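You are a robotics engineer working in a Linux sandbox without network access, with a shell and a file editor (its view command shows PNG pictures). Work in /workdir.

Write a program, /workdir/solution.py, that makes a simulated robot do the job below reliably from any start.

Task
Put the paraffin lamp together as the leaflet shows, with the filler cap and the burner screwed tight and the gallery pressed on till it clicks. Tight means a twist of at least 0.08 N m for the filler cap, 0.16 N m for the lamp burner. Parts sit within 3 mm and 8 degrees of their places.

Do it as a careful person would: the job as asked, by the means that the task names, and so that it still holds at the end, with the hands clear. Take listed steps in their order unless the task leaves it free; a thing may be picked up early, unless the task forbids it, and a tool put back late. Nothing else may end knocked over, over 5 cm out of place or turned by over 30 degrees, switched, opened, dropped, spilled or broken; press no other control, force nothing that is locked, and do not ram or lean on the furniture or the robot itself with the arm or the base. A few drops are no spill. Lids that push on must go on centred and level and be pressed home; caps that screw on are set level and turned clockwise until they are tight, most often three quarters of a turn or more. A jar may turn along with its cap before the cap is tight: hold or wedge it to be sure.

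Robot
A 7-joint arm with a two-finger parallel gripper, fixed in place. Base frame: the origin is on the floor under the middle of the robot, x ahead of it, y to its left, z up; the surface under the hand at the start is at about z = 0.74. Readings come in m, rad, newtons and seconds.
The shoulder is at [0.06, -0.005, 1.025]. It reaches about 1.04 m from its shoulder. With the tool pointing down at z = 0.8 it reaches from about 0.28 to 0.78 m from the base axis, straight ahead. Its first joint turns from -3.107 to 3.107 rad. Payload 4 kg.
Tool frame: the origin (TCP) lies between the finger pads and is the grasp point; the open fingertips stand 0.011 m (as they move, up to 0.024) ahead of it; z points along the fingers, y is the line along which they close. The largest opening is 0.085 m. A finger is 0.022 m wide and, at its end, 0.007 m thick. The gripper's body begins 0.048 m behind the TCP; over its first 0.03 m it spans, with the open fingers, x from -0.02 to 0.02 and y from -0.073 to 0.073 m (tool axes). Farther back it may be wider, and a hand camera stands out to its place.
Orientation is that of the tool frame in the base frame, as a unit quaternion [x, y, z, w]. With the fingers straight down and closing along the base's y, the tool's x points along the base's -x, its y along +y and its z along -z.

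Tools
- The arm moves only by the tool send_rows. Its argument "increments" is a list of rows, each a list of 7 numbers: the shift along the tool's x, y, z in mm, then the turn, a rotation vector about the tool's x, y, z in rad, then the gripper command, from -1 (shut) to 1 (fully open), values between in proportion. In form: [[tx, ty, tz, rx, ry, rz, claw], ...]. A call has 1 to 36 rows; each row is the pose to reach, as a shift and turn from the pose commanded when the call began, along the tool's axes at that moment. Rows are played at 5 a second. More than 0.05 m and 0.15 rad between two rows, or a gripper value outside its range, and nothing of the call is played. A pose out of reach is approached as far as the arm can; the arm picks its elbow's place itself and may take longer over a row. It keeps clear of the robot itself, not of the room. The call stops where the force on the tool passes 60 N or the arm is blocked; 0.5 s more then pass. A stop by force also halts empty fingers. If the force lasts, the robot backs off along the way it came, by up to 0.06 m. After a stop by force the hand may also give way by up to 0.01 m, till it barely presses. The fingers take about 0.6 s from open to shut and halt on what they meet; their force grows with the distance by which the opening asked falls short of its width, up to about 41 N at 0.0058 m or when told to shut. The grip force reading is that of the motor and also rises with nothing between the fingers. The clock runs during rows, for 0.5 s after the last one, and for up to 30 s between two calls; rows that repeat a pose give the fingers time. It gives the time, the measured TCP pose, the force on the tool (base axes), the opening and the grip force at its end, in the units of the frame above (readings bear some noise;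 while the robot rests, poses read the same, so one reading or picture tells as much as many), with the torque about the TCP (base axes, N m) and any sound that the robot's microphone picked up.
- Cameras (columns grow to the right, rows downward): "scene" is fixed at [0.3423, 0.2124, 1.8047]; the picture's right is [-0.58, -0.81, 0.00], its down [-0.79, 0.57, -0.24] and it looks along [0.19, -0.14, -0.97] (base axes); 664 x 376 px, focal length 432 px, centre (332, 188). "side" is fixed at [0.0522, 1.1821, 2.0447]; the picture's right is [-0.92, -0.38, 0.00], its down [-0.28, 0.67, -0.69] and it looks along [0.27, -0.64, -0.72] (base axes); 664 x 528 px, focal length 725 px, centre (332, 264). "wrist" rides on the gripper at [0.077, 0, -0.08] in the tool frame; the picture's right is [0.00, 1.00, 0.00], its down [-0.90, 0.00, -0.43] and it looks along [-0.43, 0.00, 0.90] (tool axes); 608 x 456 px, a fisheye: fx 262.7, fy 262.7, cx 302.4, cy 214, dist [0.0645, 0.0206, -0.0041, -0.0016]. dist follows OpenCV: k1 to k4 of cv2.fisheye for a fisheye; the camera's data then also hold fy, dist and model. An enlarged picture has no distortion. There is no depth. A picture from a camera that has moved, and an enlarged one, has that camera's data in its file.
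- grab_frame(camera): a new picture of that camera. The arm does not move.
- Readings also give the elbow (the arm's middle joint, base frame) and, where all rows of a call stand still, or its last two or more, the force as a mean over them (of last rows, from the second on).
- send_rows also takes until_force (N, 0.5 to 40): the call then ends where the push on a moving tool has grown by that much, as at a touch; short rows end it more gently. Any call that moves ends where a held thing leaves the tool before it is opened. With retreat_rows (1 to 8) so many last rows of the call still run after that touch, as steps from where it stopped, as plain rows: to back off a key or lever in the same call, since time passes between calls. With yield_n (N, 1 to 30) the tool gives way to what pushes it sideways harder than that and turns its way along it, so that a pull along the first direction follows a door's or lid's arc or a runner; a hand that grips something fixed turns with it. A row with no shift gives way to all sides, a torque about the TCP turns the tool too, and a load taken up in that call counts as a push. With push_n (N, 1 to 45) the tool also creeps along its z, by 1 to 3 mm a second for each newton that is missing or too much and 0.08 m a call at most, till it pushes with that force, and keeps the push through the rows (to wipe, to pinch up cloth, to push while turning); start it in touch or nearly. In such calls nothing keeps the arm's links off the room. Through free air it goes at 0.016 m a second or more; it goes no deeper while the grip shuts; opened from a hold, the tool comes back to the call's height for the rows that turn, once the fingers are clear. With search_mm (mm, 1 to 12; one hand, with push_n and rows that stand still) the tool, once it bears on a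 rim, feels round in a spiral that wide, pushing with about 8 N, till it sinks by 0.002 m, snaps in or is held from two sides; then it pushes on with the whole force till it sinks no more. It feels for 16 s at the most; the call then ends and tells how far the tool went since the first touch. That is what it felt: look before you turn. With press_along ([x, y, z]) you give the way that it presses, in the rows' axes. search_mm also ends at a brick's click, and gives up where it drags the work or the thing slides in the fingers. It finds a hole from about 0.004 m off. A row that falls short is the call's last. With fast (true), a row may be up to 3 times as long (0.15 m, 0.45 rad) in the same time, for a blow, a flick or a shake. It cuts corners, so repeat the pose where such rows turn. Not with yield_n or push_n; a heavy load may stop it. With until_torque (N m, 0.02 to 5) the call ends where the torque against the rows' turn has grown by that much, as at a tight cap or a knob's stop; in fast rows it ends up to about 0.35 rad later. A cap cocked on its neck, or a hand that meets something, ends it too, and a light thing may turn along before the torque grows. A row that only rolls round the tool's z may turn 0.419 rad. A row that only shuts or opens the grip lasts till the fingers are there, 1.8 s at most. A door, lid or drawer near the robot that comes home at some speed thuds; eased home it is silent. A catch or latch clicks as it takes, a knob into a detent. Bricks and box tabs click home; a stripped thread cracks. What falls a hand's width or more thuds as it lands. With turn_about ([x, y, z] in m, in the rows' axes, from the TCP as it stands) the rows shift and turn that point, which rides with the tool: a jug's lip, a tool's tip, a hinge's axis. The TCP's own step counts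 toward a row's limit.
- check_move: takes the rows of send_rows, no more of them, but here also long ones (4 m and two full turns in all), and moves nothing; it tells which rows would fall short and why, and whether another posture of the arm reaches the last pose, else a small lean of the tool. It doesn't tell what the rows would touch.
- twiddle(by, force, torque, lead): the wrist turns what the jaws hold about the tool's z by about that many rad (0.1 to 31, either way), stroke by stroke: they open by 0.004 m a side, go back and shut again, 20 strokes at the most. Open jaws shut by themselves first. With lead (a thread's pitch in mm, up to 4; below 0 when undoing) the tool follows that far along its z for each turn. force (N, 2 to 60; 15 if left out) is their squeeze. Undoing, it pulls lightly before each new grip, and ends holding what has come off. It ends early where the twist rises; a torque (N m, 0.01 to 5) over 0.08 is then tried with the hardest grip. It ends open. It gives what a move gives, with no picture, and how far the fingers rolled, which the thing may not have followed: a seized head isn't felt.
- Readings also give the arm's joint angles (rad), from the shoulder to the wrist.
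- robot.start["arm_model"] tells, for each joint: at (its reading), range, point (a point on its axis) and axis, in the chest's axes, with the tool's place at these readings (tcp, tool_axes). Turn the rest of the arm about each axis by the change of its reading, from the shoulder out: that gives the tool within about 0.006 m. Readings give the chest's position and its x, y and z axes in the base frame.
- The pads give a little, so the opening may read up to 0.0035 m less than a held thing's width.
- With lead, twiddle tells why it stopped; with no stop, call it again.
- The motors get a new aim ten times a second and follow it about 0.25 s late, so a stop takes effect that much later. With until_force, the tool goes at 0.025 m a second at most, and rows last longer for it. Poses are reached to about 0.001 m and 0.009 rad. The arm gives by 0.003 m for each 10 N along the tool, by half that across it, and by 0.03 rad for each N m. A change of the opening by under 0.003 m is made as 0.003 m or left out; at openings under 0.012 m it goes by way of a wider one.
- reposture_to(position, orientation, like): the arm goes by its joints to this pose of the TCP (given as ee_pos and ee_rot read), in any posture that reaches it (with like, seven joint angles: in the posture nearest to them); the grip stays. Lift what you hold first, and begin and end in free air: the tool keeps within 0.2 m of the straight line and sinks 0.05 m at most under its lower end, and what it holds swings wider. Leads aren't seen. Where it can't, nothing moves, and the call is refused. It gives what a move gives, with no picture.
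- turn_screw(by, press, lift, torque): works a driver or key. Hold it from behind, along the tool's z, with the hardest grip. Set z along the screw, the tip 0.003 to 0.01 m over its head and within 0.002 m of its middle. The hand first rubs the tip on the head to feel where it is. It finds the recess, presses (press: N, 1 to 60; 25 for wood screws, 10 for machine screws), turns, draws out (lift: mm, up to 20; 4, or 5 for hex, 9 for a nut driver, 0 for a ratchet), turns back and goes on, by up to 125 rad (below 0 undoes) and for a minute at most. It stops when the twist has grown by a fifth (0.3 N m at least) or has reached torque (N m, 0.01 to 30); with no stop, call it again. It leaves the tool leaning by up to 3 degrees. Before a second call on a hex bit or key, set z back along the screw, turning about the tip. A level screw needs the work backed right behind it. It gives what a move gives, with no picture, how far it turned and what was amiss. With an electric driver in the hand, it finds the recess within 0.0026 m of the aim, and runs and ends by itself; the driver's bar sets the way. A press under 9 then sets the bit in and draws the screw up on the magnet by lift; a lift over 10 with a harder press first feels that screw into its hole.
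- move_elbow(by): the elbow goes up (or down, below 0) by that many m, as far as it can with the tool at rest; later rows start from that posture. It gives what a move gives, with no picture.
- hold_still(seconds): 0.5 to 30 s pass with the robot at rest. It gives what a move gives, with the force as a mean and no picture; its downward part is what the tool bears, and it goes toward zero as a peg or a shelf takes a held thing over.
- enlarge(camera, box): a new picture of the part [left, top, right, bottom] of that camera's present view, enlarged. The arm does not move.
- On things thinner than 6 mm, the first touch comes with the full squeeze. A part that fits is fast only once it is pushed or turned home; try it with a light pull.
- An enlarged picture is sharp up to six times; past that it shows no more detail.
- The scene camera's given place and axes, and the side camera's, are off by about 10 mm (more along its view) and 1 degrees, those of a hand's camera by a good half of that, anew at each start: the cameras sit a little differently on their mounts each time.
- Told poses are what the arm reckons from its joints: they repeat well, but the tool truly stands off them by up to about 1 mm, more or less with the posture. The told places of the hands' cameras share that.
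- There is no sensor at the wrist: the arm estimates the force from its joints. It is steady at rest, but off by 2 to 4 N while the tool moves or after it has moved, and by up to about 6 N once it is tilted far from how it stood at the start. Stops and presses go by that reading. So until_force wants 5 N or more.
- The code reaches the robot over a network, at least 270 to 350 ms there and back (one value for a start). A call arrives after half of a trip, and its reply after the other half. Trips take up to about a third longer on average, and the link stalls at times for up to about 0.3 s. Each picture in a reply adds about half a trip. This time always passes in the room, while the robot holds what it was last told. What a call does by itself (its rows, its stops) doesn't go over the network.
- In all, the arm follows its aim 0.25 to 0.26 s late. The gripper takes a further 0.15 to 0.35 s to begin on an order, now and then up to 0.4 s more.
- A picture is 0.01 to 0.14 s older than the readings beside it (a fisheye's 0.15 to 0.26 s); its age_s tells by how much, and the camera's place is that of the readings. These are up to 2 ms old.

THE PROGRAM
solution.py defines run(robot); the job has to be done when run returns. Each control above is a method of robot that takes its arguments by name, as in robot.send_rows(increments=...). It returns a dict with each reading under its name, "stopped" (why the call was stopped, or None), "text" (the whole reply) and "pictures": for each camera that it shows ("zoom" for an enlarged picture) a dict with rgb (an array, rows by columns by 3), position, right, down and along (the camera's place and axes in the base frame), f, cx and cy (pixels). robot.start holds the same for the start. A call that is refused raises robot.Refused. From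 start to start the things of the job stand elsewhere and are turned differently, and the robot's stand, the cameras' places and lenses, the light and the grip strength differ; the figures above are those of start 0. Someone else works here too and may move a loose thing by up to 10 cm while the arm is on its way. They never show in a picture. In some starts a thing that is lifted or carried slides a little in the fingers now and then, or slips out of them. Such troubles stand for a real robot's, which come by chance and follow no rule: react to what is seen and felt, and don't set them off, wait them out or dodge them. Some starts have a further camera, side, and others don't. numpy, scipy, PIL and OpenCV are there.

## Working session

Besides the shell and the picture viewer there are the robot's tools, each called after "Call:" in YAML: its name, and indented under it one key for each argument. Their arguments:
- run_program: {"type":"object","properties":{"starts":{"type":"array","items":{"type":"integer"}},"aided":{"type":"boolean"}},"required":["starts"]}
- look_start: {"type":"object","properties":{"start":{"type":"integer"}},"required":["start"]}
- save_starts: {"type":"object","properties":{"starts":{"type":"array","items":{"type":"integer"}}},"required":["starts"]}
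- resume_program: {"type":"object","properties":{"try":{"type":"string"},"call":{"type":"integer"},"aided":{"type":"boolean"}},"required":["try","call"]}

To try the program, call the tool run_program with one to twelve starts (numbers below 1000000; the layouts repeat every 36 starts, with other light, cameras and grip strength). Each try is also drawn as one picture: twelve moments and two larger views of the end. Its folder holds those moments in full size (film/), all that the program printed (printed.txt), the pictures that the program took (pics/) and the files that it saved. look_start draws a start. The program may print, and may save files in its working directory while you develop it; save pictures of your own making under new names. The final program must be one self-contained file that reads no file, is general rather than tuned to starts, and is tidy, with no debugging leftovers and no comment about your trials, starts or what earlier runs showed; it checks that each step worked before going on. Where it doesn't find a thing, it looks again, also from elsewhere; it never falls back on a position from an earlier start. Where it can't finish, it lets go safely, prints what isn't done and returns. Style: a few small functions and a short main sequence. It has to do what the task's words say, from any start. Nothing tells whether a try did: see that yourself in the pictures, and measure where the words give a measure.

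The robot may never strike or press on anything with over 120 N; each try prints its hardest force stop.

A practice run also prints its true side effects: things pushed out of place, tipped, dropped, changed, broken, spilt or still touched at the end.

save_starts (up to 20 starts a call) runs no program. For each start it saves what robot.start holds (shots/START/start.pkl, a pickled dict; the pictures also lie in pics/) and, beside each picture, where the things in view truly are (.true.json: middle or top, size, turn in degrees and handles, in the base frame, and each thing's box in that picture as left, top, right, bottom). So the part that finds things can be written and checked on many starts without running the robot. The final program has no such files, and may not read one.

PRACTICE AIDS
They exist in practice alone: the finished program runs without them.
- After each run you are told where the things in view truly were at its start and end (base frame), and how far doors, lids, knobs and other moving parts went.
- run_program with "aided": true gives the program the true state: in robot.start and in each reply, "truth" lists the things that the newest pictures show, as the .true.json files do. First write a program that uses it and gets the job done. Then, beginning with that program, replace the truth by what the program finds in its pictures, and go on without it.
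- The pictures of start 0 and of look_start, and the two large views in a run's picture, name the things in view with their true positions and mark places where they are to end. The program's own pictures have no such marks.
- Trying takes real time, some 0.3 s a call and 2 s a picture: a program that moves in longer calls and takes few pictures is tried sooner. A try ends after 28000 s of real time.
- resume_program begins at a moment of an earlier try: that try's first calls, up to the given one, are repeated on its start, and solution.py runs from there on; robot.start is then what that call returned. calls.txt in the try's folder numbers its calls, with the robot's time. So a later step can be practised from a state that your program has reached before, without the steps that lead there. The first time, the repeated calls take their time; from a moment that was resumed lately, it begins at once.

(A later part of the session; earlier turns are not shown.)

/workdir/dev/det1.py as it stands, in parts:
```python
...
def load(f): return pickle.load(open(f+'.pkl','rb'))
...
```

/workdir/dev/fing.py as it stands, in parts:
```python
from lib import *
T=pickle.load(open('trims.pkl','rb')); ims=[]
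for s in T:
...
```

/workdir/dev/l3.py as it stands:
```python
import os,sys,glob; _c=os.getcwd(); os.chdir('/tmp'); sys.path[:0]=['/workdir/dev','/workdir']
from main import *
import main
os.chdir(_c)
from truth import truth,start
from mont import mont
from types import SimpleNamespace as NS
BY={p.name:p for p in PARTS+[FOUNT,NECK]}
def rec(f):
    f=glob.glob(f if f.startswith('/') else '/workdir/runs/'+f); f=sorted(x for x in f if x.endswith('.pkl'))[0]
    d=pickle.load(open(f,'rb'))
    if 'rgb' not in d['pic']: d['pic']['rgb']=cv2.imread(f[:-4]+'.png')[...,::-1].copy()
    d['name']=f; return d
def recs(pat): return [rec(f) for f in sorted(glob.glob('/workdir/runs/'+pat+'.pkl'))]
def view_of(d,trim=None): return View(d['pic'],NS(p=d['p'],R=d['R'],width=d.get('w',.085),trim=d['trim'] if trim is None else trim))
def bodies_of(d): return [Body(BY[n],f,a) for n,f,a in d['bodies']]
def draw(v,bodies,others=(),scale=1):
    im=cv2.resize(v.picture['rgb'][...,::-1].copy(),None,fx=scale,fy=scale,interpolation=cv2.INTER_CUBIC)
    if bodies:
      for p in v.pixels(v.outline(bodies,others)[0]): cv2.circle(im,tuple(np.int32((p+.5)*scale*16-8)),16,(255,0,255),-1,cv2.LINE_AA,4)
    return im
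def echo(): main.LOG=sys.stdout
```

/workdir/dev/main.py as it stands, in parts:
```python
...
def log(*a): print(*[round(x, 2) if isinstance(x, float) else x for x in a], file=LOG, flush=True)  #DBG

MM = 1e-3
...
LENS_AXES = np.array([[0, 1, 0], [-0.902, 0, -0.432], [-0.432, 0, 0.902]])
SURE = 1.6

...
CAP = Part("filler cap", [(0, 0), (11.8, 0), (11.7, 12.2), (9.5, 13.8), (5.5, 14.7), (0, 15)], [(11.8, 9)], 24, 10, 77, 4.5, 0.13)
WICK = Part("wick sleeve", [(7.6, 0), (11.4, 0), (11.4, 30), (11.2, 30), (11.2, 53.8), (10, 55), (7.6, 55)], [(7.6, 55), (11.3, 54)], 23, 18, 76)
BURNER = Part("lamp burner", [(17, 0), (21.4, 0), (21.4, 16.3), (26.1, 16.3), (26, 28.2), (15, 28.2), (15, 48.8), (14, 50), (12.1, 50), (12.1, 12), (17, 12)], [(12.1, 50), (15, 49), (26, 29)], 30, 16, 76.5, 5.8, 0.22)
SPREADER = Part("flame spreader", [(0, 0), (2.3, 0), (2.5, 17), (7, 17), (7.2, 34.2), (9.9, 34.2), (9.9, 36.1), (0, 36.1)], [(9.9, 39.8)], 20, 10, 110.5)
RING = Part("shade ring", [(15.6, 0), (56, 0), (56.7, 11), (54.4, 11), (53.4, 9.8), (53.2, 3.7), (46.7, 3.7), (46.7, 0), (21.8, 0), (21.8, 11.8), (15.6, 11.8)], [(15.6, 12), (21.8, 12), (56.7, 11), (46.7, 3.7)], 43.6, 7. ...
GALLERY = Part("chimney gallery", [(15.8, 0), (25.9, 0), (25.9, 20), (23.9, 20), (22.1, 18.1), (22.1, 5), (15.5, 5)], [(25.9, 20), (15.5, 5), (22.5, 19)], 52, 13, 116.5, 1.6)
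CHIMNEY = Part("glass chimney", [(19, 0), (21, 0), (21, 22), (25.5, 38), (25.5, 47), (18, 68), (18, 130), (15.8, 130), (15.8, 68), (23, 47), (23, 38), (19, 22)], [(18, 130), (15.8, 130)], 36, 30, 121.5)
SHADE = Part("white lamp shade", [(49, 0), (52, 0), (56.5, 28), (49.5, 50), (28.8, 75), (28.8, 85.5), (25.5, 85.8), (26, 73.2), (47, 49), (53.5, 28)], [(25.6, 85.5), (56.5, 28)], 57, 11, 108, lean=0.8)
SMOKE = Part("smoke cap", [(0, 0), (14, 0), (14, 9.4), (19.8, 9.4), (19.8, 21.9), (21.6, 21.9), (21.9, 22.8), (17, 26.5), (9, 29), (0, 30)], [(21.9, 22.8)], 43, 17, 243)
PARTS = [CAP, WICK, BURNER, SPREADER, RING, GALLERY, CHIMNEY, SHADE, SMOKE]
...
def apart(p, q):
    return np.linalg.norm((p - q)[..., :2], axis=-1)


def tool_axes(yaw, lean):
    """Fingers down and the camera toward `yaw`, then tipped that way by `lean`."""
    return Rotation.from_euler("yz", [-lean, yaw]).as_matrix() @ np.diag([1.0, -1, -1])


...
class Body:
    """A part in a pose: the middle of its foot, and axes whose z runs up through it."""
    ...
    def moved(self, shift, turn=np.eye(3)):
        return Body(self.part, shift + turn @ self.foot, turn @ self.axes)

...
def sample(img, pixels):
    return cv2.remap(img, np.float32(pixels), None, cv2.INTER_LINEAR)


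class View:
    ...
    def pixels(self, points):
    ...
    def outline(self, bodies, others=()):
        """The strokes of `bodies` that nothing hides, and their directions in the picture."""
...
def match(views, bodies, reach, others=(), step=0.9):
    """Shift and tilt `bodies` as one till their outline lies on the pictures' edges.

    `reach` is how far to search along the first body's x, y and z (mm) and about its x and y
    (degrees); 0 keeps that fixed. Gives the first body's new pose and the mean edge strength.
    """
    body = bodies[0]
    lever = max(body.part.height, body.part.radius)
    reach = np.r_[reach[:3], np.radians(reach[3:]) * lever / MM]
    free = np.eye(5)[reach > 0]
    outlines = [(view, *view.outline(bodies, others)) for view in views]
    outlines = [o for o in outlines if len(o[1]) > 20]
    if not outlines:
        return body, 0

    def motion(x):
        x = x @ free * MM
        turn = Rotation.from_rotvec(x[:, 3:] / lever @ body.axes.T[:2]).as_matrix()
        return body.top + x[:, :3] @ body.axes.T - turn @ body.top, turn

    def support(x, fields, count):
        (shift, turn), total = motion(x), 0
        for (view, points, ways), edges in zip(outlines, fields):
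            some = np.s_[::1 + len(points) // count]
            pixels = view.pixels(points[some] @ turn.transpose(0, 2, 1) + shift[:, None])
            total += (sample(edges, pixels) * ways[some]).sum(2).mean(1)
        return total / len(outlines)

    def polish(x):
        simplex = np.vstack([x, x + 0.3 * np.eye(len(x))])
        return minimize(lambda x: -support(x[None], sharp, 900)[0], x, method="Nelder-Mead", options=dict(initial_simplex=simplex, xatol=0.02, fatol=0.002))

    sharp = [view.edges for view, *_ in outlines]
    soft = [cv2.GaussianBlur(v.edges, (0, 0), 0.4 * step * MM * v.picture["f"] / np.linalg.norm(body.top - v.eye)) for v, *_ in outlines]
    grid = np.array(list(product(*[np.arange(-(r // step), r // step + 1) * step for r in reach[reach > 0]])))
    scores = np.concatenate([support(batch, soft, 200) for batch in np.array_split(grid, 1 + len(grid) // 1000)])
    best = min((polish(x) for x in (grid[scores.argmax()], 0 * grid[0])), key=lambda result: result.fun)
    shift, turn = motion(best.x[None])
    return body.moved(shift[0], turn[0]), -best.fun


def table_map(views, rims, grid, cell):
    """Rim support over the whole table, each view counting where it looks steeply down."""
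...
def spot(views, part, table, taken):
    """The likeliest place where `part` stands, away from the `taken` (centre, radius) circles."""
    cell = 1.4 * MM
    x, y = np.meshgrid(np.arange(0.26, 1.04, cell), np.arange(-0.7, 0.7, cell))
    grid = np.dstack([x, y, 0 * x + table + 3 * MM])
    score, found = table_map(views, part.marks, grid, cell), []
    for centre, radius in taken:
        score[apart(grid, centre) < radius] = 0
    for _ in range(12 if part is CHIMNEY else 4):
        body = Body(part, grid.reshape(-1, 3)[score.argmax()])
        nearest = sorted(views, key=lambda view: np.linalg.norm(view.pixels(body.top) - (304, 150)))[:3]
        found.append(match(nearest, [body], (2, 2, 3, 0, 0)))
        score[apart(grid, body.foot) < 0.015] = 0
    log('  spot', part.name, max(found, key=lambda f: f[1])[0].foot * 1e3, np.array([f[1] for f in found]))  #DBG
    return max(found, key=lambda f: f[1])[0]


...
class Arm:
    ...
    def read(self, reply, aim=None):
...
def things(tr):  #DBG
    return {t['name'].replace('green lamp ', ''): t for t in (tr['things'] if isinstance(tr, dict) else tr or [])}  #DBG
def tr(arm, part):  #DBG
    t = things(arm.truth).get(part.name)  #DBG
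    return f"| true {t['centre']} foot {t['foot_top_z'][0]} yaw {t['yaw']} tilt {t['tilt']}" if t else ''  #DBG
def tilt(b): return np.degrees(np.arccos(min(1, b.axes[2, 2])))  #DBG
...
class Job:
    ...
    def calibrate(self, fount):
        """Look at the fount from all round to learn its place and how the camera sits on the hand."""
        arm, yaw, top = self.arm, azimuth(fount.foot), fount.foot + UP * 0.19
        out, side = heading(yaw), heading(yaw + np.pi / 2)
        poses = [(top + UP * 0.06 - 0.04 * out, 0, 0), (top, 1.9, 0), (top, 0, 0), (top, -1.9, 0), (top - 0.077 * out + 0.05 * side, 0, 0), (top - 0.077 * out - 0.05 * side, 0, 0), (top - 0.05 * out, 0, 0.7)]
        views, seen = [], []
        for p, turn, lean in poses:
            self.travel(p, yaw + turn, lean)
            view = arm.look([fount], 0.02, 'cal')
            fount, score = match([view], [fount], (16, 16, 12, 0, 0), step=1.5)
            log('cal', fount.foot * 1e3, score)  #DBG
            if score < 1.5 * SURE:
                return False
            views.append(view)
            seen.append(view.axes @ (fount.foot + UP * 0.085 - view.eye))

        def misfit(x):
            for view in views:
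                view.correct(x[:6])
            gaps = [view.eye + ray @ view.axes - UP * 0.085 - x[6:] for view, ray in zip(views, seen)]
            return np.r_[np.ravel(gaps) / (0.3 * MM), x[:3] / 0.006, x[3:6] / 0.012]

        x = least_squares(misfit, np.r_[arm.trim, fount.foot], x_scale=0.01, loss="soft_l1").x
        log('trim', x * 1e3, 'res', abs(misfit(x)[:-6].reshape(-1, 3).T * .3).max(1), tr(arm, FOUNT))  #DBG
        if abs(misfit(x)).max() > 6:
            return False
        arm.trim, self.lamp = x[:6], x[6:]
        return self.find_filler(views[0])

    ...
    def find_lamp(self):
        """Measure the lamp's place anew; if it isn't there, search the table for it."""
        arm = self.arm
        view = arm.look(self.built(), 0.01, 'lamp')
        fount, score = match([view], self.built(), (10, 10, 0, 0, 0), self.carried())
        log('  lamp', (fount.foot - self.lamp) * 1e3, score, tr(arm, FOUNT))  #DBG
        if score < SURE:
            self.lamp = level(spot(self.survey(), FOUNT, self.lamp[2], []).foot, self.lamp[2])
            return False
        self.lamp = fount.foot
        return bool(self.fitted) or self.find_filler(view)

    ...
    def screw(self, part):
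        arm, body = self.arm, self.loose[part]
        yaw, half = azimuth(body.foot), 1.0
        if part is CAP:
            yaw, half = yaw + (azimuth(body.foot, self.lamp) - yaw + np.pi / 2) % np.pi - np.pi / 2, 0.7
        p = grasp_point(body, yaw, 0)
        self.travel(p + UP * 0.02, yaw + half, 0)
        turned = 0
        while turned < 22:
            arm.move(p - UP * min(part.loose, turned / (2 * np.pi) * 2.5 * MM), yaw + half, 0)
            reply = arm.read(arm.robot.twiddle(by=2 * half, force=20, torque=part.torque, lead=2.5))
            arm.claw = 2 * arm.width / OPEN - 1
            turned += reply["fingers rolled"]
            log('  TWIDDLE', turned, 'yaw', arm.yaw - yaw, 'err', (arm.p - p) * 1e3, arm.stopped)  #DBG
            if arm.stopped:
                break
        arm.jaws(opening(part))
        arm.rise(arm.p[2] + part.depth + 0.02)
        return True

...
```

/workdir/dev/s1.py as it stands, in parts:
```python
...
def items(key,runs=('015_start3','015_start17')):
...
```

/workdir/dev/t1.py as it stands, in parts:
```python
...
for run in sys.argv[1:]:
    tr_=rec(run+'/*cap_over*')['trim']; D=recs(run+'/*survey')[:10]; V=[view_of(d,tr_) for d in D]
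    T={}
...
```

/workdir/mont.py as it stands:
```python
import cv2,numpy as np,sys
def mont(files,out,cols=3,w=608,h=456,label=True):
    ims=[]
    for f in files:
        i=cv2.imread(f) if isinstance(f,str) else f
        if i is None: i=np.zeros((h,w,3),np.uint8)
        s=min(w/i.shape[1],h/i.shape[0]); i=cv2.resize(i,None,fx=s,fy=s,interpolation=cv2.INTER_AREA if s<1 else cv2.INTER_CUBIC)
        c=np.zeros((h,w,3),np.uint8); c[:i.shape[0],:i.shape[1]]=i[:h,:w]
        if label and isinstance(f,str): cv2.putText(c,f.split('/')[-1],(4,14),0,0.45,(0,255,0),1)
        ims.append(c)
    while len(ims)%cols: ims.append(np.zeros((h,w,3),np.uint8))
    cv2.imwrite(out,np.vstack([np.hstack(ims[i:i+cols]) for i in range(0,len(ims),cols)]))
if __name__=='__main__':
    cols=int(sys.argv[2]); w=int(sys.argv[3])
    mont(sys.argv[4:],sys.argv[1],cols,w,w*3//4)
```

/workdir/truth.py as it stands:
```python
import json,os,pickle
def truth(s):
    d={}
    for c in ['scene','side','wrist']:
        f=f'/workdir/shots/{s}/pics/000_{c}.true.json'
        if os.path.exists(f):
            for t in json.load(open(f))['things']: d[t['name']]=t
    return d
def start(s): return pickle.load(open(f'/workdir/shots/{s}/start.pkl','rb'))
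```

```bash
cd /workdir/dev; python3 - <<'E'
s=open('main.py').read()
s=s.replace('''method="Nelder-Mead", options=dict(initial_simplex=simplex, xatol=0.02, fatol=0.002))''','''method="Nelder-Mead", bounds=np.c_[-limit, limit], options=dict(initial_simplex=simplex, xatol=0.02, fatol=0.002))''')
s=s.replace('''    free = np.eye(5)[reach > 0]
''','''    free, limit = np.eye(5)[reach > 0], np.maximum(reach[reach > 0] + 1, 3)
''')
open('main.py','w').write(s)
E
cat > t2.py <<'E'
from l3 import *
import cProfile
def fields(v):
    if not hasattr(v,'F'):
        img = cv2.GaussianBlur(v.picture['rgb'].astype(np.float32), (0, 0), 1.0)
        gx, gy = cv2.Sobel(img, -1, 1, 0) / 8, cv2.Sobel(img, -1, 0, 1) / 8
        xx, yy, xy = (gx * gx).sum(2), (gy * gy).sum(2), (gx * gy).sum(2)
        v.F=[np.dstack([xx - yy, 2 * xy]) / (xx + yy + c)[..., None] for c in (2,8,30)]
    return v.F
def conf(views,b):
    out=[]
    for v in views:
        p,w=v.outline([b])
        if len(p)>20: out.append([(sample(f,v.pixels(p)[None])*w).sum(2).mean() for f in fields(v)])
    return np.mean(out,0) if out else np.zeros(3)
TR=pickle.load(open('trims.pkl','rb'))
for run in sys.argv[1:]:
    if run.startswith('008'):
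        s=int(run.split('start')[1]); x=TR[s]; tr_=np.r_[x[:3]@LENS_AXES,x[3:6]]; D=recs(run+'/s[0-9]*'); T={k.replace('green lamp ',''):t for k,t in truth(s).items()}
    else:
        tr_=rec(run+'/*cap_over*')['trim']; D=recs(run+'/*survey')[:10]; T={}
        if run<'014': tr_=np.r_[tr_[:3]@LENS_AXES,tr_[3:]]
        for d in D: T.update(things(d['truth']))
    V=[view_of(d,tr_) for d in D]
    taken=[(np.array(T['fount']['centre']),.081)]; print(run,len(V))
    for part in (SHADE, RING, BURNER, GALLERY, SMOKE, WICK, SPREADER, CAP, CHIMNEY):
        if part.name not in T: continue
        c=np.array(T[part.name]['centre'])
        if part in (GALLERY,SMOKE,WICK,SPREADER,CAP,CHIMNEY):
            cell = 1.4 * MM
            x, y = np.meshgrid(np.arange(0.26, 1.04, cell), np.arange(-0.7, 0.7, cell))
            grid = np.dstack([x, y, 0 * x + .74 + 3 * MM])
            score, found = table_map(V, part.marks, grid, cell), []
            for centre, radius in taken: score[apart(grid, centre) < radius] = 0
            for k in range(12 if part is CHIMNEY else 4):
                body = Body(part, grid.reshape(-1, 3)[score.argmax()]); m=score.max()
                nearest = sorted(V, key=lambda view: np.linalg.norm(view.pixels(body.top) - (304, 150)))[:3]
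                b,s=match(nearest, [body], (2, 2, 3, 0, 0))
                found.append([apart(b.foot,c)<.008,k,m,s,*conf(nearest,b)])
                score[apart(grid, body.foot) < 0.015] = 0
            F=np.array(found); t=F[F[:,0]>0]; f=F[F[:,0]==0]
            print('  ',part.name[:14].ljust(14),t[0,1:] if len(t) else 'NONE','false',f[:,2:].max(0))
        taken.append((c,part.radius+.011))
E
(python3 t2.py 015_start17 015_start3 013_start15 008_start0 > /tmp/o1 & python3 t2.py 008_start11 008_start19 008_start22 008_start27 > /tmp/o2; wait); cat /tmp/o1 /tmp/o2
```

```text
015_start17 10
   chimney galler [0.   4.84 5.26 0.87 0.87 0.85] false [3.8  4.41 0.88 0.86 0.8 ]
   smoke cap      [0.   4.99 5.91 0.94 0.94 0.92] false [3.36 4.86 0.82 0.8  0.77]
   wick sleeve    [0.   6.1  4.57 0.77 0.76 0.74] false [2.47 3.21 0.62 0.6  0.56]
   flame spreader [0.   5.66 5.   0.72 0.72 0.71] false [3.36 3.95 0.62 0.62 0.6 ]
   filler cap     [0.   3.42 3.69 0.69 0.68 0.64] false [2.65 2.71 0.47 0.46 0.45]
   glass chimney  [1.   2.52 2.61 0.78 0.73 0.61] false [2.75 1.13 0.22 0.2  0.18]
015_start3 10
   chimney galler [0.   4.19 4.73 0.85 0.84 0.81] false [3.71 4.45 0.9  0.88 0.82]
   smoke cap      [0.   4.67 5.55 0.93 0.93 0.91] false [3.05 4.19 0.72 0.69 0.67]
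   wick sleeve    [0.   5.4  3.9  0.7  0.69 0.67] false [2.89 3.68 0.71 0.7  0.66]
   flame spreader [0.   5.02 5.23 0.85 0.84 0.83] false [3.72 4.19 0.63 0.63 0.62]
   filler cap     [0.   3.63 3.28 0.66 0.65 0.61] false [1.97 2.53 0.49 0.48 0.46]
   glass chimney  [0.   3.11 2.53 0.7  0.65 0.56] false [2.44 1.28 0.29 0.27 0.23]
013_start15 10
   chimney galler [0.   4.74 5.39 0.88 0.87 0.85] false [3.7  4.57 0.88 0.86 0.8 ]
   smoke cap      [0.   5.05 6.09 0.95 0.94 0.93] false [3.6  5.04 0.75 0.74 0.71]
   wick sleeve    [0.   6.43 5.18 0.81 0.81 0.79] false [3.   3.91 0.73 0.72 0.68]
   flame spreader [0.   5.31 5.77 0.84 0.84 0.83] false [2.99 3.51 0.68 0.67 0.64]
   filler cap     [0.   3.98 4.15 0.7  0.69 0.67] false [3.11 3.5  0.61 0.61 0.59]
   glass chimney  [1.   2.83 2.55 0.74 0.68 0.56] false [3.86 1.05 0.21 0.18 0.17]
008_start0 5
   chimney galler [0.   4.41 5.17 0.84 0.83 0.81] false [3.85 4.58 0.86 0.84 0.79]
   smoke cap      [0.   5.21 6.12 0.92 0.92 0.91] false [4.16 5.18 0.82 0.82 0.79]
   wick sleeve    [0.   5.56 4.37 0.74 0.73 0.71] false [3.62 3.08 0.54 0.53 0.51]
   flame spreader [0.   4.72 4.49 0.72 0.72 0.71] false [3.97 3.65 0.68 0.67 0.65]
   filler cap     [0.   4.02 5.01 0.82 0.82 0.79] false [2.84 3.33 0.54 0.54 0.53]
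   glass chimney  [0.   3.44 2.78 0.75 0.71 0.61] false [2.85 1.38 0.25 0.24 0.22]
008_start11 5
   chimney galler [0.   4.82 5.15 0.85 0.84 0.82] false [3.49 4.14 0.87 0.84 0.77]
   smoke cap      [0.   4.82 5.67 0.94 0.93 0.91] false [3.07 4.09 0.67 0.65 0.62]
   wick sleeve    [0.   6.01 4.36 0.73 0.72 0.7 ] false [2.6  2.42 0.5  0.49 0.45]
   flame spreader [0.   5.57 5.17 0.76 0.75 0.75] false [3.62 3.36 0.5  0.49 0.49]
   filler cap     [0.   3.75 4.29 0.74 0.73 0.71] false [2.05 1.91 0.31 0.31 0.3 ]
   glass chimney  [0.   2.42 2.36 0.74 0.69 0.56] false [2.35 1.22 0.22 0.21 0.2 ]
008_start19 5
   chimney galler [0.   4.76 5.24 0.85 0.84 0.82] false [3.74 4.48 0.87 0.84 0.78]
   smoke cap      [0.   5.04 6.03 0.93 0.93 0.91] false [3.46 4.97 0.79 0.78 0.75]
   wick sleeve    [0.   5.78 4.68 0.77 0.76 0.74] false [2.91 2.68 0.5  0.49 0.47]
   flame spreader [0.   5.34 4.87 0.73 0.73 0.72] false [3.48 3.25 0.52 0.51 0.49]
   filler cap     [0.   4.73 5.24 0.83 0.82 0.81] false [2.26 2.08 0.31 0.31 0.3 ]
   glass chimney  [0.   2.78 2.84 0.78 0.74 0.65] false [2.54 1.25 0.22 0.21 0.18]
008_start22 5
   chimney galler [0.   4.33 4.96 0.88 0.87 0.84] false [3.56 4.23 0.87 0.84 0.78]
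   smoke cap      [0.   4.65 5.77 0.94 0.93 0.91] false [1.93 2.74 0.75 0.66 0.53]
   wick sleeve    [0.   5.38 4.22 0.74 0.73 0.7 ] false [3.13 3.95 0.75 0.73 0.69]
   flame spreader [0.   4.74 4.14 0.66 0.66 0.65] false [2.44 0.92 0.27 0.23 0.18]
   filler cap     [0.   2.25 4.24 0.72 0.71 0.69] false [2.13 1.35 0.23 0.22 0.21]
   glass chimney  [0.   3.15 2.5  0.71 0.67 0.56] false [2.39 0.93 0.2  0.18 0.16]
008_start27 5
   chimney galler [0.   4.58 5.13 0.83 0.82 0.8 ] false [3.92 4.47 0.85 0.84 0.78]
   smoke cap      [0.   5.03 5.81 0.92 0.91 0.9 ] false [3.84 5.36 0.82 0.81 0.79]
   wick sleeve    [0.   6.08 4.6  0.76 0.75 0.73] false [3.19 2.6  0.45 0.45 0.43]
   flame spreader [0.   5.23 4.9  0.75 0.75 0.74] false [4.04 3.45 0.53 0.53 0.5 ]
   filler cap     [0.   3.83 4.6  0.77 0.77 0.74] false [2.29 2.12 0.38 0.38 0.37]
   glass chimney  [0.   4.12 3.02 0.75 0.72 0.63] false [2.56 1.28 0.25 0.24 0.21]
```

```bash
cd /workdir/dev; python3 - <<'E'
s=open('main.py').read()
s=s.replace("SURE = 1.6","SURE = 0.42")
s=s.replace('''    def support(x, fields, count):''','''    def support(x, fields, count, most=np.inf):''')
s=s.replace('''total += (sample(edges, pixels) * ways[some]).sum(2).mean(1)''','''total += (sample(edges, pixels) * ways[some]).sum(2).clip(-most, most).mean(1)''')
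s=s.replace('''    return body.moved(shift[0], turn[0]), -best.fun''','''    return body.moved(shift[0], turn[0]), support(best.x[None], sharp, 900, 3)[0] / 3''')
s=s.replace("Gives the first body's new pose and the mean edge strength.","Gives the first body's new pose and the share of the outline seen.")
s=s.replace('''        found.append(match(nearest, [body], (2, 2, 3, 0, 0)))
''','''        match_, seen = match(nearest, [body], (2, 2, 3, 0, 0))
        found.append((match_, seen + score.max() / 6))
''')
s=s.replace("if score < 1.5 * SURE:","if score < SURE:")
s=s.replace('''turned += reply["fingers rolled"]''','''turned += float(reply["text"].split("fingers rolled:")[1].split()[0])''')
s=s.replace('''            log('  TWIDDLE',''','''            if turned < 2.1: log(list(reply))  #DBG
            log('  TWIDDLE',''')
open('main.py','w').write(s)
E
cat > t3.py <<'E'
from l3 import *
import cProfile
echo()
run='015_start3'
tr_=rec(run+'/*cap_over*')['trim']; D=recs(run+'/*survey')[:10]; V=[view_of(d,tr_) for d in D]
cProfile.run('spot(V,CAP,.74,[]);spot(V,RING,.74,[])','/tmp/p')
import pstats; pstats.Stats('/tmp/p').sort_stats('tottime').print_stats(8)
for part in PARTS:
    g,h=recs(run+'/*'+part.name.replace(' ','_')+'_grip')[-1],recs(run+'/*'+part.name.replace(' ','_')+'_held')[0]
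    T=things(g['truth'])[part.name]; b=Body(part,np.r_[T['centre'][:2],T['foot_top_z'][0]],tool_axes(g['yaw'],0)*[1,-1,-1])
    b,s0=match([view_of(g)],[b],(7,7,0,0,0))
    b=b.moved(-g['p']).moved(h['p'],h['R']@g['R'].T); t=time.time()
    c,s=match([view_of(h)],[b],(7,.1,8,.1,12),step=1.1)
    print(part.name,round(s0,2),round(s,2),(c.top-b.top)@b.axes*1e3,(c.foot-b.foot)@b.axes*1e3,round(time.time()-t,2))
E
python3 t3.py | grep -v '^$' | cut -c1-150
```

```text
  spot filler cap [572.02 -81.51 743.01] [1.66 1.1  1.41 1.6 ]
  spot shade ring [707.47 308.02 744.48] [1.79 0.82 0.72 0.96]
Sun Dec 27 19:20:13 2026    /tmp/p
         141020 function calls (140910 primitive calls) in 5.752 seconds
   Ordered by: internal time
   List reduced from 238 to 8 due to restriction <8>
   ncalls  tottime  percall  cumtime  percall filename:lineno(function)
      100    1.312    0.013    1.312    0.013 {filter2D}
     3126    0.994    0.000    1.178    0.000 /workdir/dev/main.py:164(pixels)
     7416    0.786    0.000    0.786    0.000 {method 'reduce' of 'numpy.ufunc' objects}
       24    0.349    0.015    1.117    0.047 /workdir/dev/main.py:180(outline)
       24    0.337    0.014    0.388    0.016 /workdir/dev/main.py:174(in_hand)
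       20    0.287    0.014    3.603    0.180 /workdir/dev/main.py:191(rim_map)
       24    0.281    0.012    0.304    0.013 /workdir/dev/main.py:113(contains)
       50    0.197    0.004    1.008    0.020 /workdir/dev/main.py:139(edge_field)
filler cap 0.7 0.79 [ 0.01 -0.05  0.09] [0.08 0.02 0.09] 0.07
wick sleeve 0.87 0.88 [0.02 0.1  0.1 ] [-0.18 -0.14  0.1 ] 0.12
lamp burner 0.79 0.8 [ 0.02 -0.03  0.1 ] [0.24 0.18 0.1 ] 0.11
flame spreader 0.56 0.82 [0.11 0.04 0.17] [ 0.61 -0.34  0.17] 0.08
shade ring 0.89 0.91 [-0.03 -0.05  0.07] [-0.12 -0.02  0.07] 0.16
chimney gallery 0.84 0.87 [0.05 0.01 0.04] [-0.03  0.03  0.04] 0.1
glass chimney 0.67 0.72 [-0.02 -0.02 -0.08] [-0.28  0.43 -0.08] 0.22
white lamp shade 0.99 0.91 [ 0.05 -0.04 -0.21] [ 0.02 -0.03 -0.21] 0.16
smoke cap 0.81 0.9 [ 0.32 -0.01  0.57] [0.55 0.05 0.57] 0.1
```

```bash
cd /workdir; cp dev/main.py solution.py
```

```text
(no output)
```

Call:
run_program:
  starts: [1,2,4,5]
  aided: true

```text
start 1: the program ran to its end; ended at 745 s after 347 calls; force stops 0; side effects: none; picture: runs/016_start1/film.png
truly, at the start (base frame, m): green lamp fount middle [0.619, -0.121, 0.804], turned -99.0 degrees; wick sleeve middle [0.52, 0.08, 0.771], turned -90.0 degrees; flame spreader middle [0.6, 0.075, 0.765], turned -90.0 degrees; shade ring middle [0.553, -0.305, 0.749], turned -93.0 degrees; glass chimney middle [0.526, -0.439, 0.809], turned -46.0 degrees; white lamp shade middle [0.664, -0.405, 0.787], turned -93.0 degrees; smoke cap middle [0.68, 0.08, 0.759], turned -90.0 degrees; filler cap middle [0.537, 0.23, 0.751], turned -122.0 degrees; lamp burner middle [0.6, 0.195, 0.769], turned -90.0 degrees; chimney gallery middle [0.68, 0.195, 0.754], turned 0.0 degrees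; blue lamp tray middle [0.6, 0.135, 0.752], turned -90.0 degrees
truly, at the end (base frame, m): green lamp fount middle [0.62, -0.121, 0.804], turned -101.0 degrees; wick sleeve middle [0.619, -0.122, 0.844], turned -116.0 degrees; flame spreader middle [0.619, -0.122, 0.869], turned -113.0 degrees; shade ring middle [0.62, -0.121, 0.85], turned -74.0 degrees; glass chimney middle [0.526, -0.439, 0.809], turned -46.0 degrees; white lamp shade middle [0.664, -0.405, 0.787], turned -93.0 degrees; smoke cap middle [0.68, 0.08, 0.759], turned -90.0 degrees; filler cap middle [0.58, -0.148, 0.825], turned -141.0 degrees; lamp burner middle [0.617, -0.126, 0.842], turned 58.0 degrees; chimney gallery middle [0.619, -0.129, 0.872], turned -26.0 degrees; blue lamp tray middle [0.6, 0.135, 0.752], turned -90.0 degrees; red lamp tray middle [0.609, -0.356, 0.745], turned -93.0 degrees; lamp leaflet middle [0.864, -0.108, 0.873], turned -87.0 degrees
not done: chimney gallery

start 2: the program ran to its end; ended at 939 s after 440 calls; force stops 0; side effects: none; picture: runs/016_start2/film.png
truly, at the start (base frame, m): green lamp fount middle [0.56, -0.11, 0.804], turned -90.0 degrees; wick sleeve middle [0.52, 0.08, 0.771], turned -90.0 degrees; flame spreader middle [0.6, 0.075, 0.765], turned -90.0 degrees; shade ring middle [0.552, -0.318, 0.749], turned -97.0 degrees; glass chimney middle [0.493, -0.447, 0.809], turned -137.0 degrees; white lamp shade middle [0.656, -0.425, 0.787], turned -97.0 degrees; smoke cap middle [0.68, 0.08, 0.759], turned -90.0 degrees; filler cap middle [0.433, 0.271, 0.747], turned 113.0 degrees; lamp burner middle [0.6, 0.195, 0.769], turned -90.0 degrees; chimney gallery middle [0.68, 0.195, 0.754], turned 0.0 degrees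; red lamp tray middle [0.604, -0.373, 0.745], turned -97.0 degrees
truly, at the end (base frame, m): green lamp fount middle [0.561, -0.111, 0.804], turned -95.0 degrees; wick sleeve middle [0.561, -0.11, 0.843], turned -117.0 degrees; flame spreader middle [0.561, -0.11, 0.869], turned -110.0 degrees; shade ring middle [0.561, -0.11, 0.851], turned -77.0 degrees; glass chimney middle [0.56, -0.111, 0.927], turned -104.0 degrees; white lamp shade middle [0.561, -0.11, 0.891], turned -73.0 degrees; smoke cap middle [0.56, -0.111, 0.998], turned -110.0 degrees; filler cap middle [0.524, -0.142, 0.824], turned 77.0 degrees; lamp burner middle [0.558, -0.115, 0.842], turned 62.0 degrees; chimney gallery middle [0.561, -0.111, 0.867], turned -30.0 degrees; blue lamp tray middle [0.6, 0.135, 0.752], turned -90.0 degrees

start 4: the program ran to its end; ended at 903 s after 440 calls; force stops 0; side effects: none; picture: runs/016_start4/film.png
truly, at the start (base frame, m): green lamp fount middle [0.684, -0.067, 0.804], turned -108.0 degrees; wick sleeve middle [0.57, 0.13, 0.771], turned -90.0 degrees; flame spreader middle [0.65, 0.125, 0.765], turned -90.0 degrees; shade ring middle [0.603, -0.274, 0.749], turned -102.0 degrees; glass chimney middle [0.542, -0.45, 0.805], turned -2.0 degrees; white lamp shade middle [0.697, -0.391, 0.787], turned -102.0 degrees; smoke cap middle [0.73, 0.13, 0.759], turned -90.0 degrees; filler cap middle [0.472, 0.291, 0.747], turned 115.0 degrees; lamp burner middle [0.65, 0.245, 0.769], turned -90.0 degrees; chimney gallery middle [0.73, 0.245, 0.754], turned 0.0 degrees; blue lamp tray middle [0.65, 0.185, 0.752], turned -90.0 degrees
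truly, at the end (base frame, m): green lamp fount middle [0.684, -0.068, 0.804], turned -110.0 degrees; wick sleeve middle [0.685, -0.067, 0.843], turned -120.0 degrees; flame spreader middle [0.685, -0.068, 0.869], turned -108.0 degrees; shade ring middle [0.684, -0.068, 0.85], turned -81.0 degrees; glass chimney middle [0.684, -0.067, 0.927], turned 34.0 degrees; white lamp shade middle [0.684, -0.068, 0.891], turned -77.0 degrees; smoke cap middle [0.683, -0.066, 0.998], turned -107.0 degrees; filler cap middle [0.641, -0.088, 0.824], turned 68.0 degrees; lamp burner middle [0.682, -0.072, 0.842], turned 64.0 degrees; chimney gallery middle [0.684, -0.068, 0.867], turned -25.0 degrees; blue lamp tray middle [0.649, 0.185, 0.752], turned -90.0 degrees; lamp leaflet middle [0.921, 0.042, 0.873], turned -86.0 degrees

start 5: the program ran to its end; ended at 973 s after 489 calls; force stops 0; side effects: none; picture: runs/016_start5/film.png
truly, at the start (base frame, m): green lamp fount middle [0.685, -0.06, 0.804], turned 154.0 degrees; wick sleeve middle [0.581, 0.132, 0.771], turned -90.0 degrees; flame spreader middle [0.661, 0.128, 0.765], turned -90.0 degrees; shade ring middle [0.6, -0.28, 0.749], turned -88.0 degrees; glass chimney middle [0.597, -0.387, 0.809], turned 105.0 degrees; white lamp shade middle [0.719, -0.37, 0.787], turned -88.0 degrees; smoke cap middle [0.741, 0.133, 0.759], turned -90.0 degrees; filler cap middle [0.475, 0.299, 0.747], turned 31.0 degrees; lamp burner middle [0.661, 0.248, 0.769], turned -90.0 degrees; chimney gallery middle [0.741, 0.248, 0.754], turned 0.0 degrees; blue lamp tray middle [0.661, 0.188, 0.752], turned -90.0 degrees
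truly, at the end (base frame, m): green lamp fount middle [0.684, -0.06, 0.804], turned 152.0 degrees; wick sleeve middle [0.685, -0.06, 0.843], turned -114.0 degrees; flame spreader middle [0.685, -0.06, 0.869], turned -107.0 degrees; shade ring middle [0.685, -0.059, 0.851], turned -66.0 degrees; glass chimney middle [0.686, -0.06, 0.927], turned 129.0 degrees; white lamp shade middle [0.685, -0.059, 0.891], turned -64.0 degrees; smoke cap middle [0.686, -0.059, 0.998], turned -107.0 degrees; filler cap middle [0.671, -0.014, 0.824], turned -44.0 degrees; lamp burner middle [0.682, -0.064, 0.842], turned 63.0 degrees; chimney gallery middle [0.684, -0.06, 0.867], turned -25.0 degrees; blue lamp tray middle [0.661, 0.188, 0.752], turned -90.0 degrees; lamp leaflet middle [0.925, 0.013, 0.873], turned -87.0 degrees
```

```bash
cd /workdir; sed -n '/== chimney gallery/,$p' runs/016_start1/log.txt | cut -c1-330 | sed 's/ q \[[^]]*\]//; s/ rot \[[^]]*\]//' | head -50; grep -h "dict_keys\|^\['stopped" runs/016_start1/log.txt | head -1
```

```text
== chimney gallery 574.1 38.3
  pose 0.0 0.0 gap 42.38
   move [ 619.95 -121.19  928.48] [-0.21  0.01] err [-0.05  0.29 -0.58] F [-0.4, -2.8, 1.4] w 58.1  
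   move [607.59 173.77 928.48] [0.31 0.  ] err [ 0.11  0.03 -0.58] F [-0.6, -0.1, 2.6] w 58.1  
   move [607.59 173.77 919.88] [0.31 0.  ] err [-0.39  0.43 -0.08] F [1.3, -2.1, 1.9] w 58.1  {'until_force': 10}
  over [679.97 195.1  744.42] 0.96 | true [0.68, 0.195, 0.754] foot 0.744 yaw 0.0 tilt 0
   jaws 66.0 66.0 0.1 [0.9, -1.5, 2.2]
   move [679.97 195.1  919.82] [0.31 0.  ] err [-0.47  0.5  -0.42] F [-0.5, -2.8, 1.9] w 66.0  
   move [679.97 195.1  800.33] [0.31 0.  ] err [-0.37  0.5  -0.33] F [-0.4, -0.7, 1.4] w 66.0  {'until_force': 10}
  hover [679.85 195.4  744.58] [-0.12  0.19  0.  ] 0.91
   move [679.73 195.6  772.5 ] [0.31 0.  ] err [-0.03  0.2  -0.5 ] F [-0.3, 0.0, 1.9] w 66.0  {'until_force': 10}
  last [0.35 0.2  0.  ] 0.88 y 0.13 | true [0.68, 0.195, 0.754] foot 0.744 yaw 0.0 tilt 0
   jaws 0.0 50.8 26.0 [-0.3, -0.1, 0.4]
   move [679.71 195.65 807.41] [0.31 0.  ] err [-0.31  0.85  0.29] F [0.2, -1.1, 1.0] w 50.8  
   move [679.68 195.74 928.48] [0.31 0.  ] err [ 0.52 -0.44 -1.28] F [-0.3, 0.4, 2.2] w 0.0 stopped in row 4: the held thing left the tool; the commanded pose is now the measured one 
   move [ 554.7  -106.7   928.48] [-0.21 -0.  ] err [-0.4   0.2   0.52] F [0.6, 0.3, 1.1] w 0.0  
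   move [ 554.7 -106.7  926.1] [-0.21 -0.  ] err [-0.3 -0.4 -0.3] F [0.3, 0.8, 1.6] w 0.0  {'until_force': 10}
  LOST 0.0 | true [0.682, 0.194, 0.754] foot 0.744 yaw 4.0 tilt 0
| true [0.682, 0.194, 0.754] foot 0.744 yaw 4.0 tilt 0
   jaws 66.0 66.0 0.2 [0.3, 1.0, 1.4]
   move [ 408.35 -358.68 1080.  ] [-0.8   0.25] err [0.45 0.08 0.1 ] F [0.8, -2.3, 1.7] w 66.0  
   move [ 520.53 -194.71 1080.  ] [-0.4   0.25] err [-0.23 -0.39  0.6 ] F [-0.8, -1.8, 0.5] w 66.0  
   move [ 560.    0. 1080.] [0.   0.25] err [-0.9  0.2 -0.4] F [0.5, -1.5, 1.4] w 66.0  
   move [ 520.53  194.71 1080.  ] [0.4  0.25] err [-0.63 -0.21  0.1 ] F [0.1, -1.6, 1.8] w 66.0  
   move [ 408.35  358.68 1080.  ] [0.8  0.25] err [ 0.25 -0.78  0.2 ] F [-0.3, -1.7, 1.4] w 66.0  
   move [ 588.75  427.58 1080.  ] [0.68 0.55] err [-1.15  0.52  0.  ] F [0.7, -1.6, 1.5] w 66.0  
   move [ 701.07  226.77 1080.  ] [0.34 0.55] err [-0.57  1.63 -0.1 ] F [-1.0, -2.3, -0.4] w 66.0  
   move [ 740.    0. 1080.] [0.   0.55] err [-0.4  0.7 -0.9] F [1.0, -2.2, 0.1] w 66.0  
   move [ 701.07 -226.77 1080.  ] [-0.34  0.55] err [ 0.13  1.17 -0.8 ] F [0.3, -0.5, -0.6] w 66.0  
   move [ 588.75 -427.58 1080.  ] [-0.68  0.55] err [-0.35  0.48 -0.4 ] F [-1.6, -1.8, 2.3] w 66.0  
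  spot white lamp shade [ 667.08 -405.45  744.07] [1.75 0.79 0.83 0.7 ]
  spot chimney gallery [683.44 196.07 742.1 ] [1.65 1.56 1.25 0.8 ]
  spot smoke cap [680.99  81.19 743.61] [1.74 1.42 1.17 0.98]
  spot glass chimney [ 526.47 -438.    741.68] [1.28 0.73 0.52 0.41 0.43 0.41 0.45 0.41 0.34 0.38 0.39 0.58]
  pose 0.0 0.0 gap 42.92
   move [609.99 172.97 928.48] [0.3 0. ] err [-0.19  0.63 -0.78] F [-0.5, -2.1, 0.9] w 66.0  
   move [609.99 172.97 919.88] [0.3 0. ] err [-0.49 -0.57 -0.18] F [0.2, -0.5, 1.1] w 66.0  {'until_force': 10}
  over [682.   194.76 744.32] 0.95 | true [0.682, 0.194, 0.754] foot 0.744 yaw 4.0 tilt 0
   jaws 66.0 66.0 0.0 [0.1, -0.5, 1.2]
   move [682.   194.76 919.81] [0.3 0. ] err [ 0.3  -0.26  0.89] F [-1.2, -0.5, 0.5] w 66.0  
   move [682.   194.76 800.24] [0.3 0. ] err [-0.3   0.24  0.06] F [0.6, -0.9, 1.8] w 66.0  {'until_force': 10}
  hover [681.91 194.94 744.47] [-0.07  0.12  0.  ] 0.9
   move [681.84 195.06 772.38] [0.3 0. ] err [ 0.06 -0.56  0.42] F [0.1, -1.1, 1.5] w 66.0  {'until_force': 10}
  last [ 0.25 -0.24  0.  ] 0.88 y -0.31 | true [0.682, 0.194, 0.754] foot 0.744 yaw 4.0 tilt 0
   jaws 0.0 50.4 25.2 [-0.6, -1.4, 0.8]
   move [681.83 194.9  807.53] [0.3 0. ] err [-0.73  0.   -0.93] F [-0.6, -0.1, 1.2] w 50.4  
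   move [681.75 194.9  928.48] [0.3 0. ] err [-0.75  0.   -0.18] F [-0.7, -1.3, 0.3] w 50.4  
   move [ 554.65 -106.98  928.48] [-0.21 -0.  ] err [-0.05  0.48 -0.28] F [0.9, 1.2, 0.9] w 50.4  
   move [ 554.65 -106.98  926.92] [-0.21 -0.  ] err [ 0.45  0.08 -0.22] F [-0.2, 0.7, 2.5] w 50.4  {'until_force': 10}
  hold held top [ 0.18 -0.06  8.87] d [-0.3   0.12  0.44] tilt [0.12 0.16 0.  ] 0.85 w 50.4 | true [0.555, -0.108, 0.908] foot 0.898 yaw -26.0 tilt 0
['stopped', 'text', 'clock', 'ee_pos', 'ee_rot', 'ft_force', 'mean force', 'moment', 'grip_width', 'finger_force', 'joint angles', 'elbow', 'chest position', 'chest axes', 'fingers rolled', 'strokes', 'truth', 'pictures']
```

```bash
cd /workdir; cat > dev/sumlog.py <<'E'
import sys,re,glob,numpy as np
def nums(s): return [float(x) for x in re.findall(r'-?\d+\.?\d*(?:e-?\d+)?',s)]
for run in sorted(sum([glob.glob('/workdir/runs/'+a) for a in sys.argv[1:]],[])):
    L=open(run+'/log.txt').read().splitlines(); part=''; out=[]; mins={}
    for l in L:
        l=re.sub(r' +',' ',l); h=l.split('|')[0]; k=l.strip().split(' ')[0]
        if l.startswith('=='): part=' '.join(l.split()[1:-2]); continue
        if k in('over','hover','lamp','neck','sits','cal'): s=nums(h)[-1]
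        elif k=='last': s=nums(h)[-2]
        elif k=='hold': s=nums(h)[-2]
        else: s=None
        if s is not None and s<mins.get(k,(9,))[0]: mins[k]=(s,part[:7])
        flag=s is not None and s<.5
        if k=='hold':
            n=nums(h); flag|= np.linalg.norm(n[3:6])>1.2 or np.linalg.norm(n[6:9])>2
        if k=='sits':
            n=nums(h); flag|= np.linalg.norm(n[0:3])>2 or n[6]>3
        if k=='lamp': flag|= np.linalg.norm(nums(h)[:2])>2
        if k=='last': flag|= abs(nums(h)[-1])>1.3
        if k=='pose': flag|= nums(h)[-1]<8
        if k=='move' and 'stopped' in l and 'until_force' not in l: flag=True; l=re.sub(r' (q|rot) \[[^]]*\]','',l)
        if k in('LOST','BLOCKED') or k=='HEARD' and 'snap' not in l or flag or k.isupper() and k not in('LOWER','TWIDDLE','PRESS','HEARD','END'): out.append(f'  [{part[:9]}]{l[:210]}')
        if k=='TWIDDLE' and not l.endswith('None'): out.append(f'  [{part[:9]}] roll {nums(l)[0]}') if abs(nums(l)[0]-(12.2 if 'cap' in part else 15.5))>.5 else 0
    print(run.split('/')[-1],L[-1][:40],' '.join(f'{k}={v[0]}({v[1]})' for k,v in mins.items())); print(*out[:14],sep='\n') if out else 0
E
python3 dev/sumlog.py '016*'
```

```text
016_start1 END 744.6 50.24 cal=0.96() neck=0.86() over=0.9(lamp bu) hover=0.78(filler ) last=0.76(filler ) hold=0.73(flame s) lamp=0.84(shade r) sits=0.81(filler )
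  [flame spr] hold seated top [-1.99 0.09 17.91] d [-1.93 0.16 3. ] tilt [-0.2 -0.22 0.01] 0.73 w 19.1 | true [0.619, -0.121, 0.87] foot 0.851 yaw -111.0 tilt 1
  [chimney g] move [679.68 195.74 928.48] [0.31 0. ] err [ 0.52 -0.44 -1.28] F [-0.3, 0.4, 2.2] w 0.0 stopped in row 4: the held thing left the tool; the commanded pose is now the measured one 
  [chimney g] LOST 0.0 | true [0.682, 0.194, 0.754] foot 0.744 yaw 4.0 tilt 0
  [chimney g] move [ 624.4 -122. 922.98] [-0.21 0.02] err [ -3.7 0.5 -19.98] F [-0.2, -0.7, 0.6] w 46.9 stopped in row 2: the held thing left the tool; the commanded pose is now the measured one 
016_start2 END 939.2 50.66 cal=0.96() neck=0.87() over=0.76(glass c) hover=0.72(glass c) last=0.7(glass c) hold=0.68(filler ) lamp=0.76(shade r) sits=0.81(filler )
  [lamp burn] last [-0.09 0.13 0. ] 0.87 y 1.33 | true [0.6, 0.195, 0.769] foot 0.744 yaw -90.0 tilt 0
  [lamp burn] hold held top [-0.53 0.46 12.79] d [-1.49 -0.68 5.68] tilt [-2.18 0.22 0.04] 0.75 w 28.9 | true [0.497, -0.09, 0.905] foot 0.88 yaw -118.0 tilt 0
  [lamp burn] hold seated top [-0.33 0.46 11.42] d [ 0.2 -0.01 -1.37] tilt [-1.69 -0.01 0.09] 0.74 w 28.9 | true [0.563, -0.106, 0.847] foot 0.822 yaw -118.0 tilt 0
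  [chimney g] move [ 560.9 -110.4 923.04] [-0.21 0.01] err [-0.7 -0.3 -9.64] F [-0.3, -0.7, 1.8] w 43.2 stopped in row 1: the held thing left the tool; the commanded pose is now the measured one 
  [white lam] move [ 648.12 -420.04 1099.98] [-0.62 0.8 ] err [ 0.28 0.14 -217.08] F [-1.0, -0.5, 2.4] w 0.0 stopped in row 1: the held thing left the tool; the commanded pose is now the measured one 
  [white lam] LOST 0.0 | true [0.664, -0.423, 0.787] foot 0.744 yaw -95.0 tilt 0
016_start4 END 903.3 64.55 cal=0.92() neck=0.87() over=0.82(glass c) hover=0.69(glass c) last=0.68(glass c) hold=0.7(glass c) lamp=0.8(white l) sits=0.58(filler )
  [filler ca] sits [-2.77 0.38 -2.52] top [-2.65 1.18 -2.54] tilt 3.1 0.58 | true [0.641, -0.089, 0.824] foot 0.817 yaw 69.0 tilt 0 | true [0.684, -0.068, 0.804] foot 0.74 yaw -109.0 tilt 0
  [wick slee] move [570.76 130.79 947.75] [0.25 0. ] err [ 0.84 0.21 -97.15] F [1.1, 0.6, 0.4] w 0.0 stopped in row 1: the held thing left the tool; the commanded pose is now the measured one 
  [wick slee] LOST 0.0 | true [0.569, 0.13, 0.771] foot 0.744 yaw -103.0 tilt 0
  [wick slee] hold held top [-0.94 -0.04 7.28] d [-1.29 0.19 0.64] tilt [ 0.01 -0.3 0. ] 0.98 w 20.7 | true [0.632, -0.062, 0.908] foot 0.881 yaw -119.0 tilt 1
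  [shade rin] hold held top [-0.08 0.08 17.39] d [-0. -0.5 2.66] tilt [0.12 0.15 0. ] 0.87 w 42.5 | true [0.587, -0.056, 0.902] foot 0.896 yaw -81.0 tilt 0
  [chimney g] move [687.4 -64.6 922.66] [-0.11 0.01] err [ -2.3 -1.9 -14.06] F [-0.8, -1.8, 0.3] w 42.5 stopped in row 1: the held thing left the tool; the commanded pose is now the measured one 
  [white lam] hold seated top [-0.96 0.14 13.13] d [0.01 0.04 0.1 ] tilt [ 2.13 -0.11 2.32] 0.94 w 56.2 | true [0.685, -0.068, 0.891] foot 0.848 yaw -77.0 tilt 0
016_start5 END 973.0 61.76 cal=0.96() neck=0.82(filler ) over=0.66(glass c) hover=0.65(glass c) last=0.57(filler ) hold=0.71(filler ) lamp=0.82(shade r) sits=0.81(filler )
  [chimney g] move [685.4 -60.6 923.44] [-0.1 0.01] err [ -1.2 0.1 -14.64] F [-0.5, -2.7, 1.5] w 44.4 stopped in row 1: the held thing left the tool; the commanded pose is now the measured one 
  [glass chi] move [ 576.97 -373.17 1022.29] [-0.62 0. ] err [ 19.63 -13.73 -111.19] F [-2.1, -0.7, -0.8] w 0.0 stopped in row 1: the held thing left the tool; the commanded pose is now the measured one 
  [glass chi] LOST 0.0 | true [0.608, -0.393, 0.809] foot 0.744 yaw 104.0 tilt 0
  [glass chi] move [ 606.56 -392.68 904.16] [-0.62 0.1 ] err [-0.16 0.58 0.44] F [1.0, -2.1, 1.6] w 24.1 stopped in row 1: the held thing left the tool; the commanded pose is now the measured one 
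  [glass chi] move [ 602.34 -389.18 1023.17] [-0.62 0.1 ] err [ 3.96 -2.92 -109.17] F [1.0, -0.3, -0.1] w 0.0 stopped in row 1: the held thing left the tool; the commanded pose is now the measured one 
  [glass chi] LOST 0.0 | true [0.609, -0.388, 0.809] foot 0.744 yaw 99.0 tilt 0
  [glass chi] hold held top [-0.43 0.36 0.95] d [-2.11 0.37 6.45] tilt [0.13 0.04 0.01] 0.75 w 34.8 | true [0.618, -0.054, 0.957] foot 0.892 yaw 129.0 tilt 1
  [smoke cap] hold held top [-0.15 0.36 10.23] d [-0.45 0.66 3.73] tilt [-1.7 -0.04 -0.15] 0.95 w 43.2 | true [0.624, -0.054, 1.015] foot 0.999 yaw -106.0 tilt 1
```

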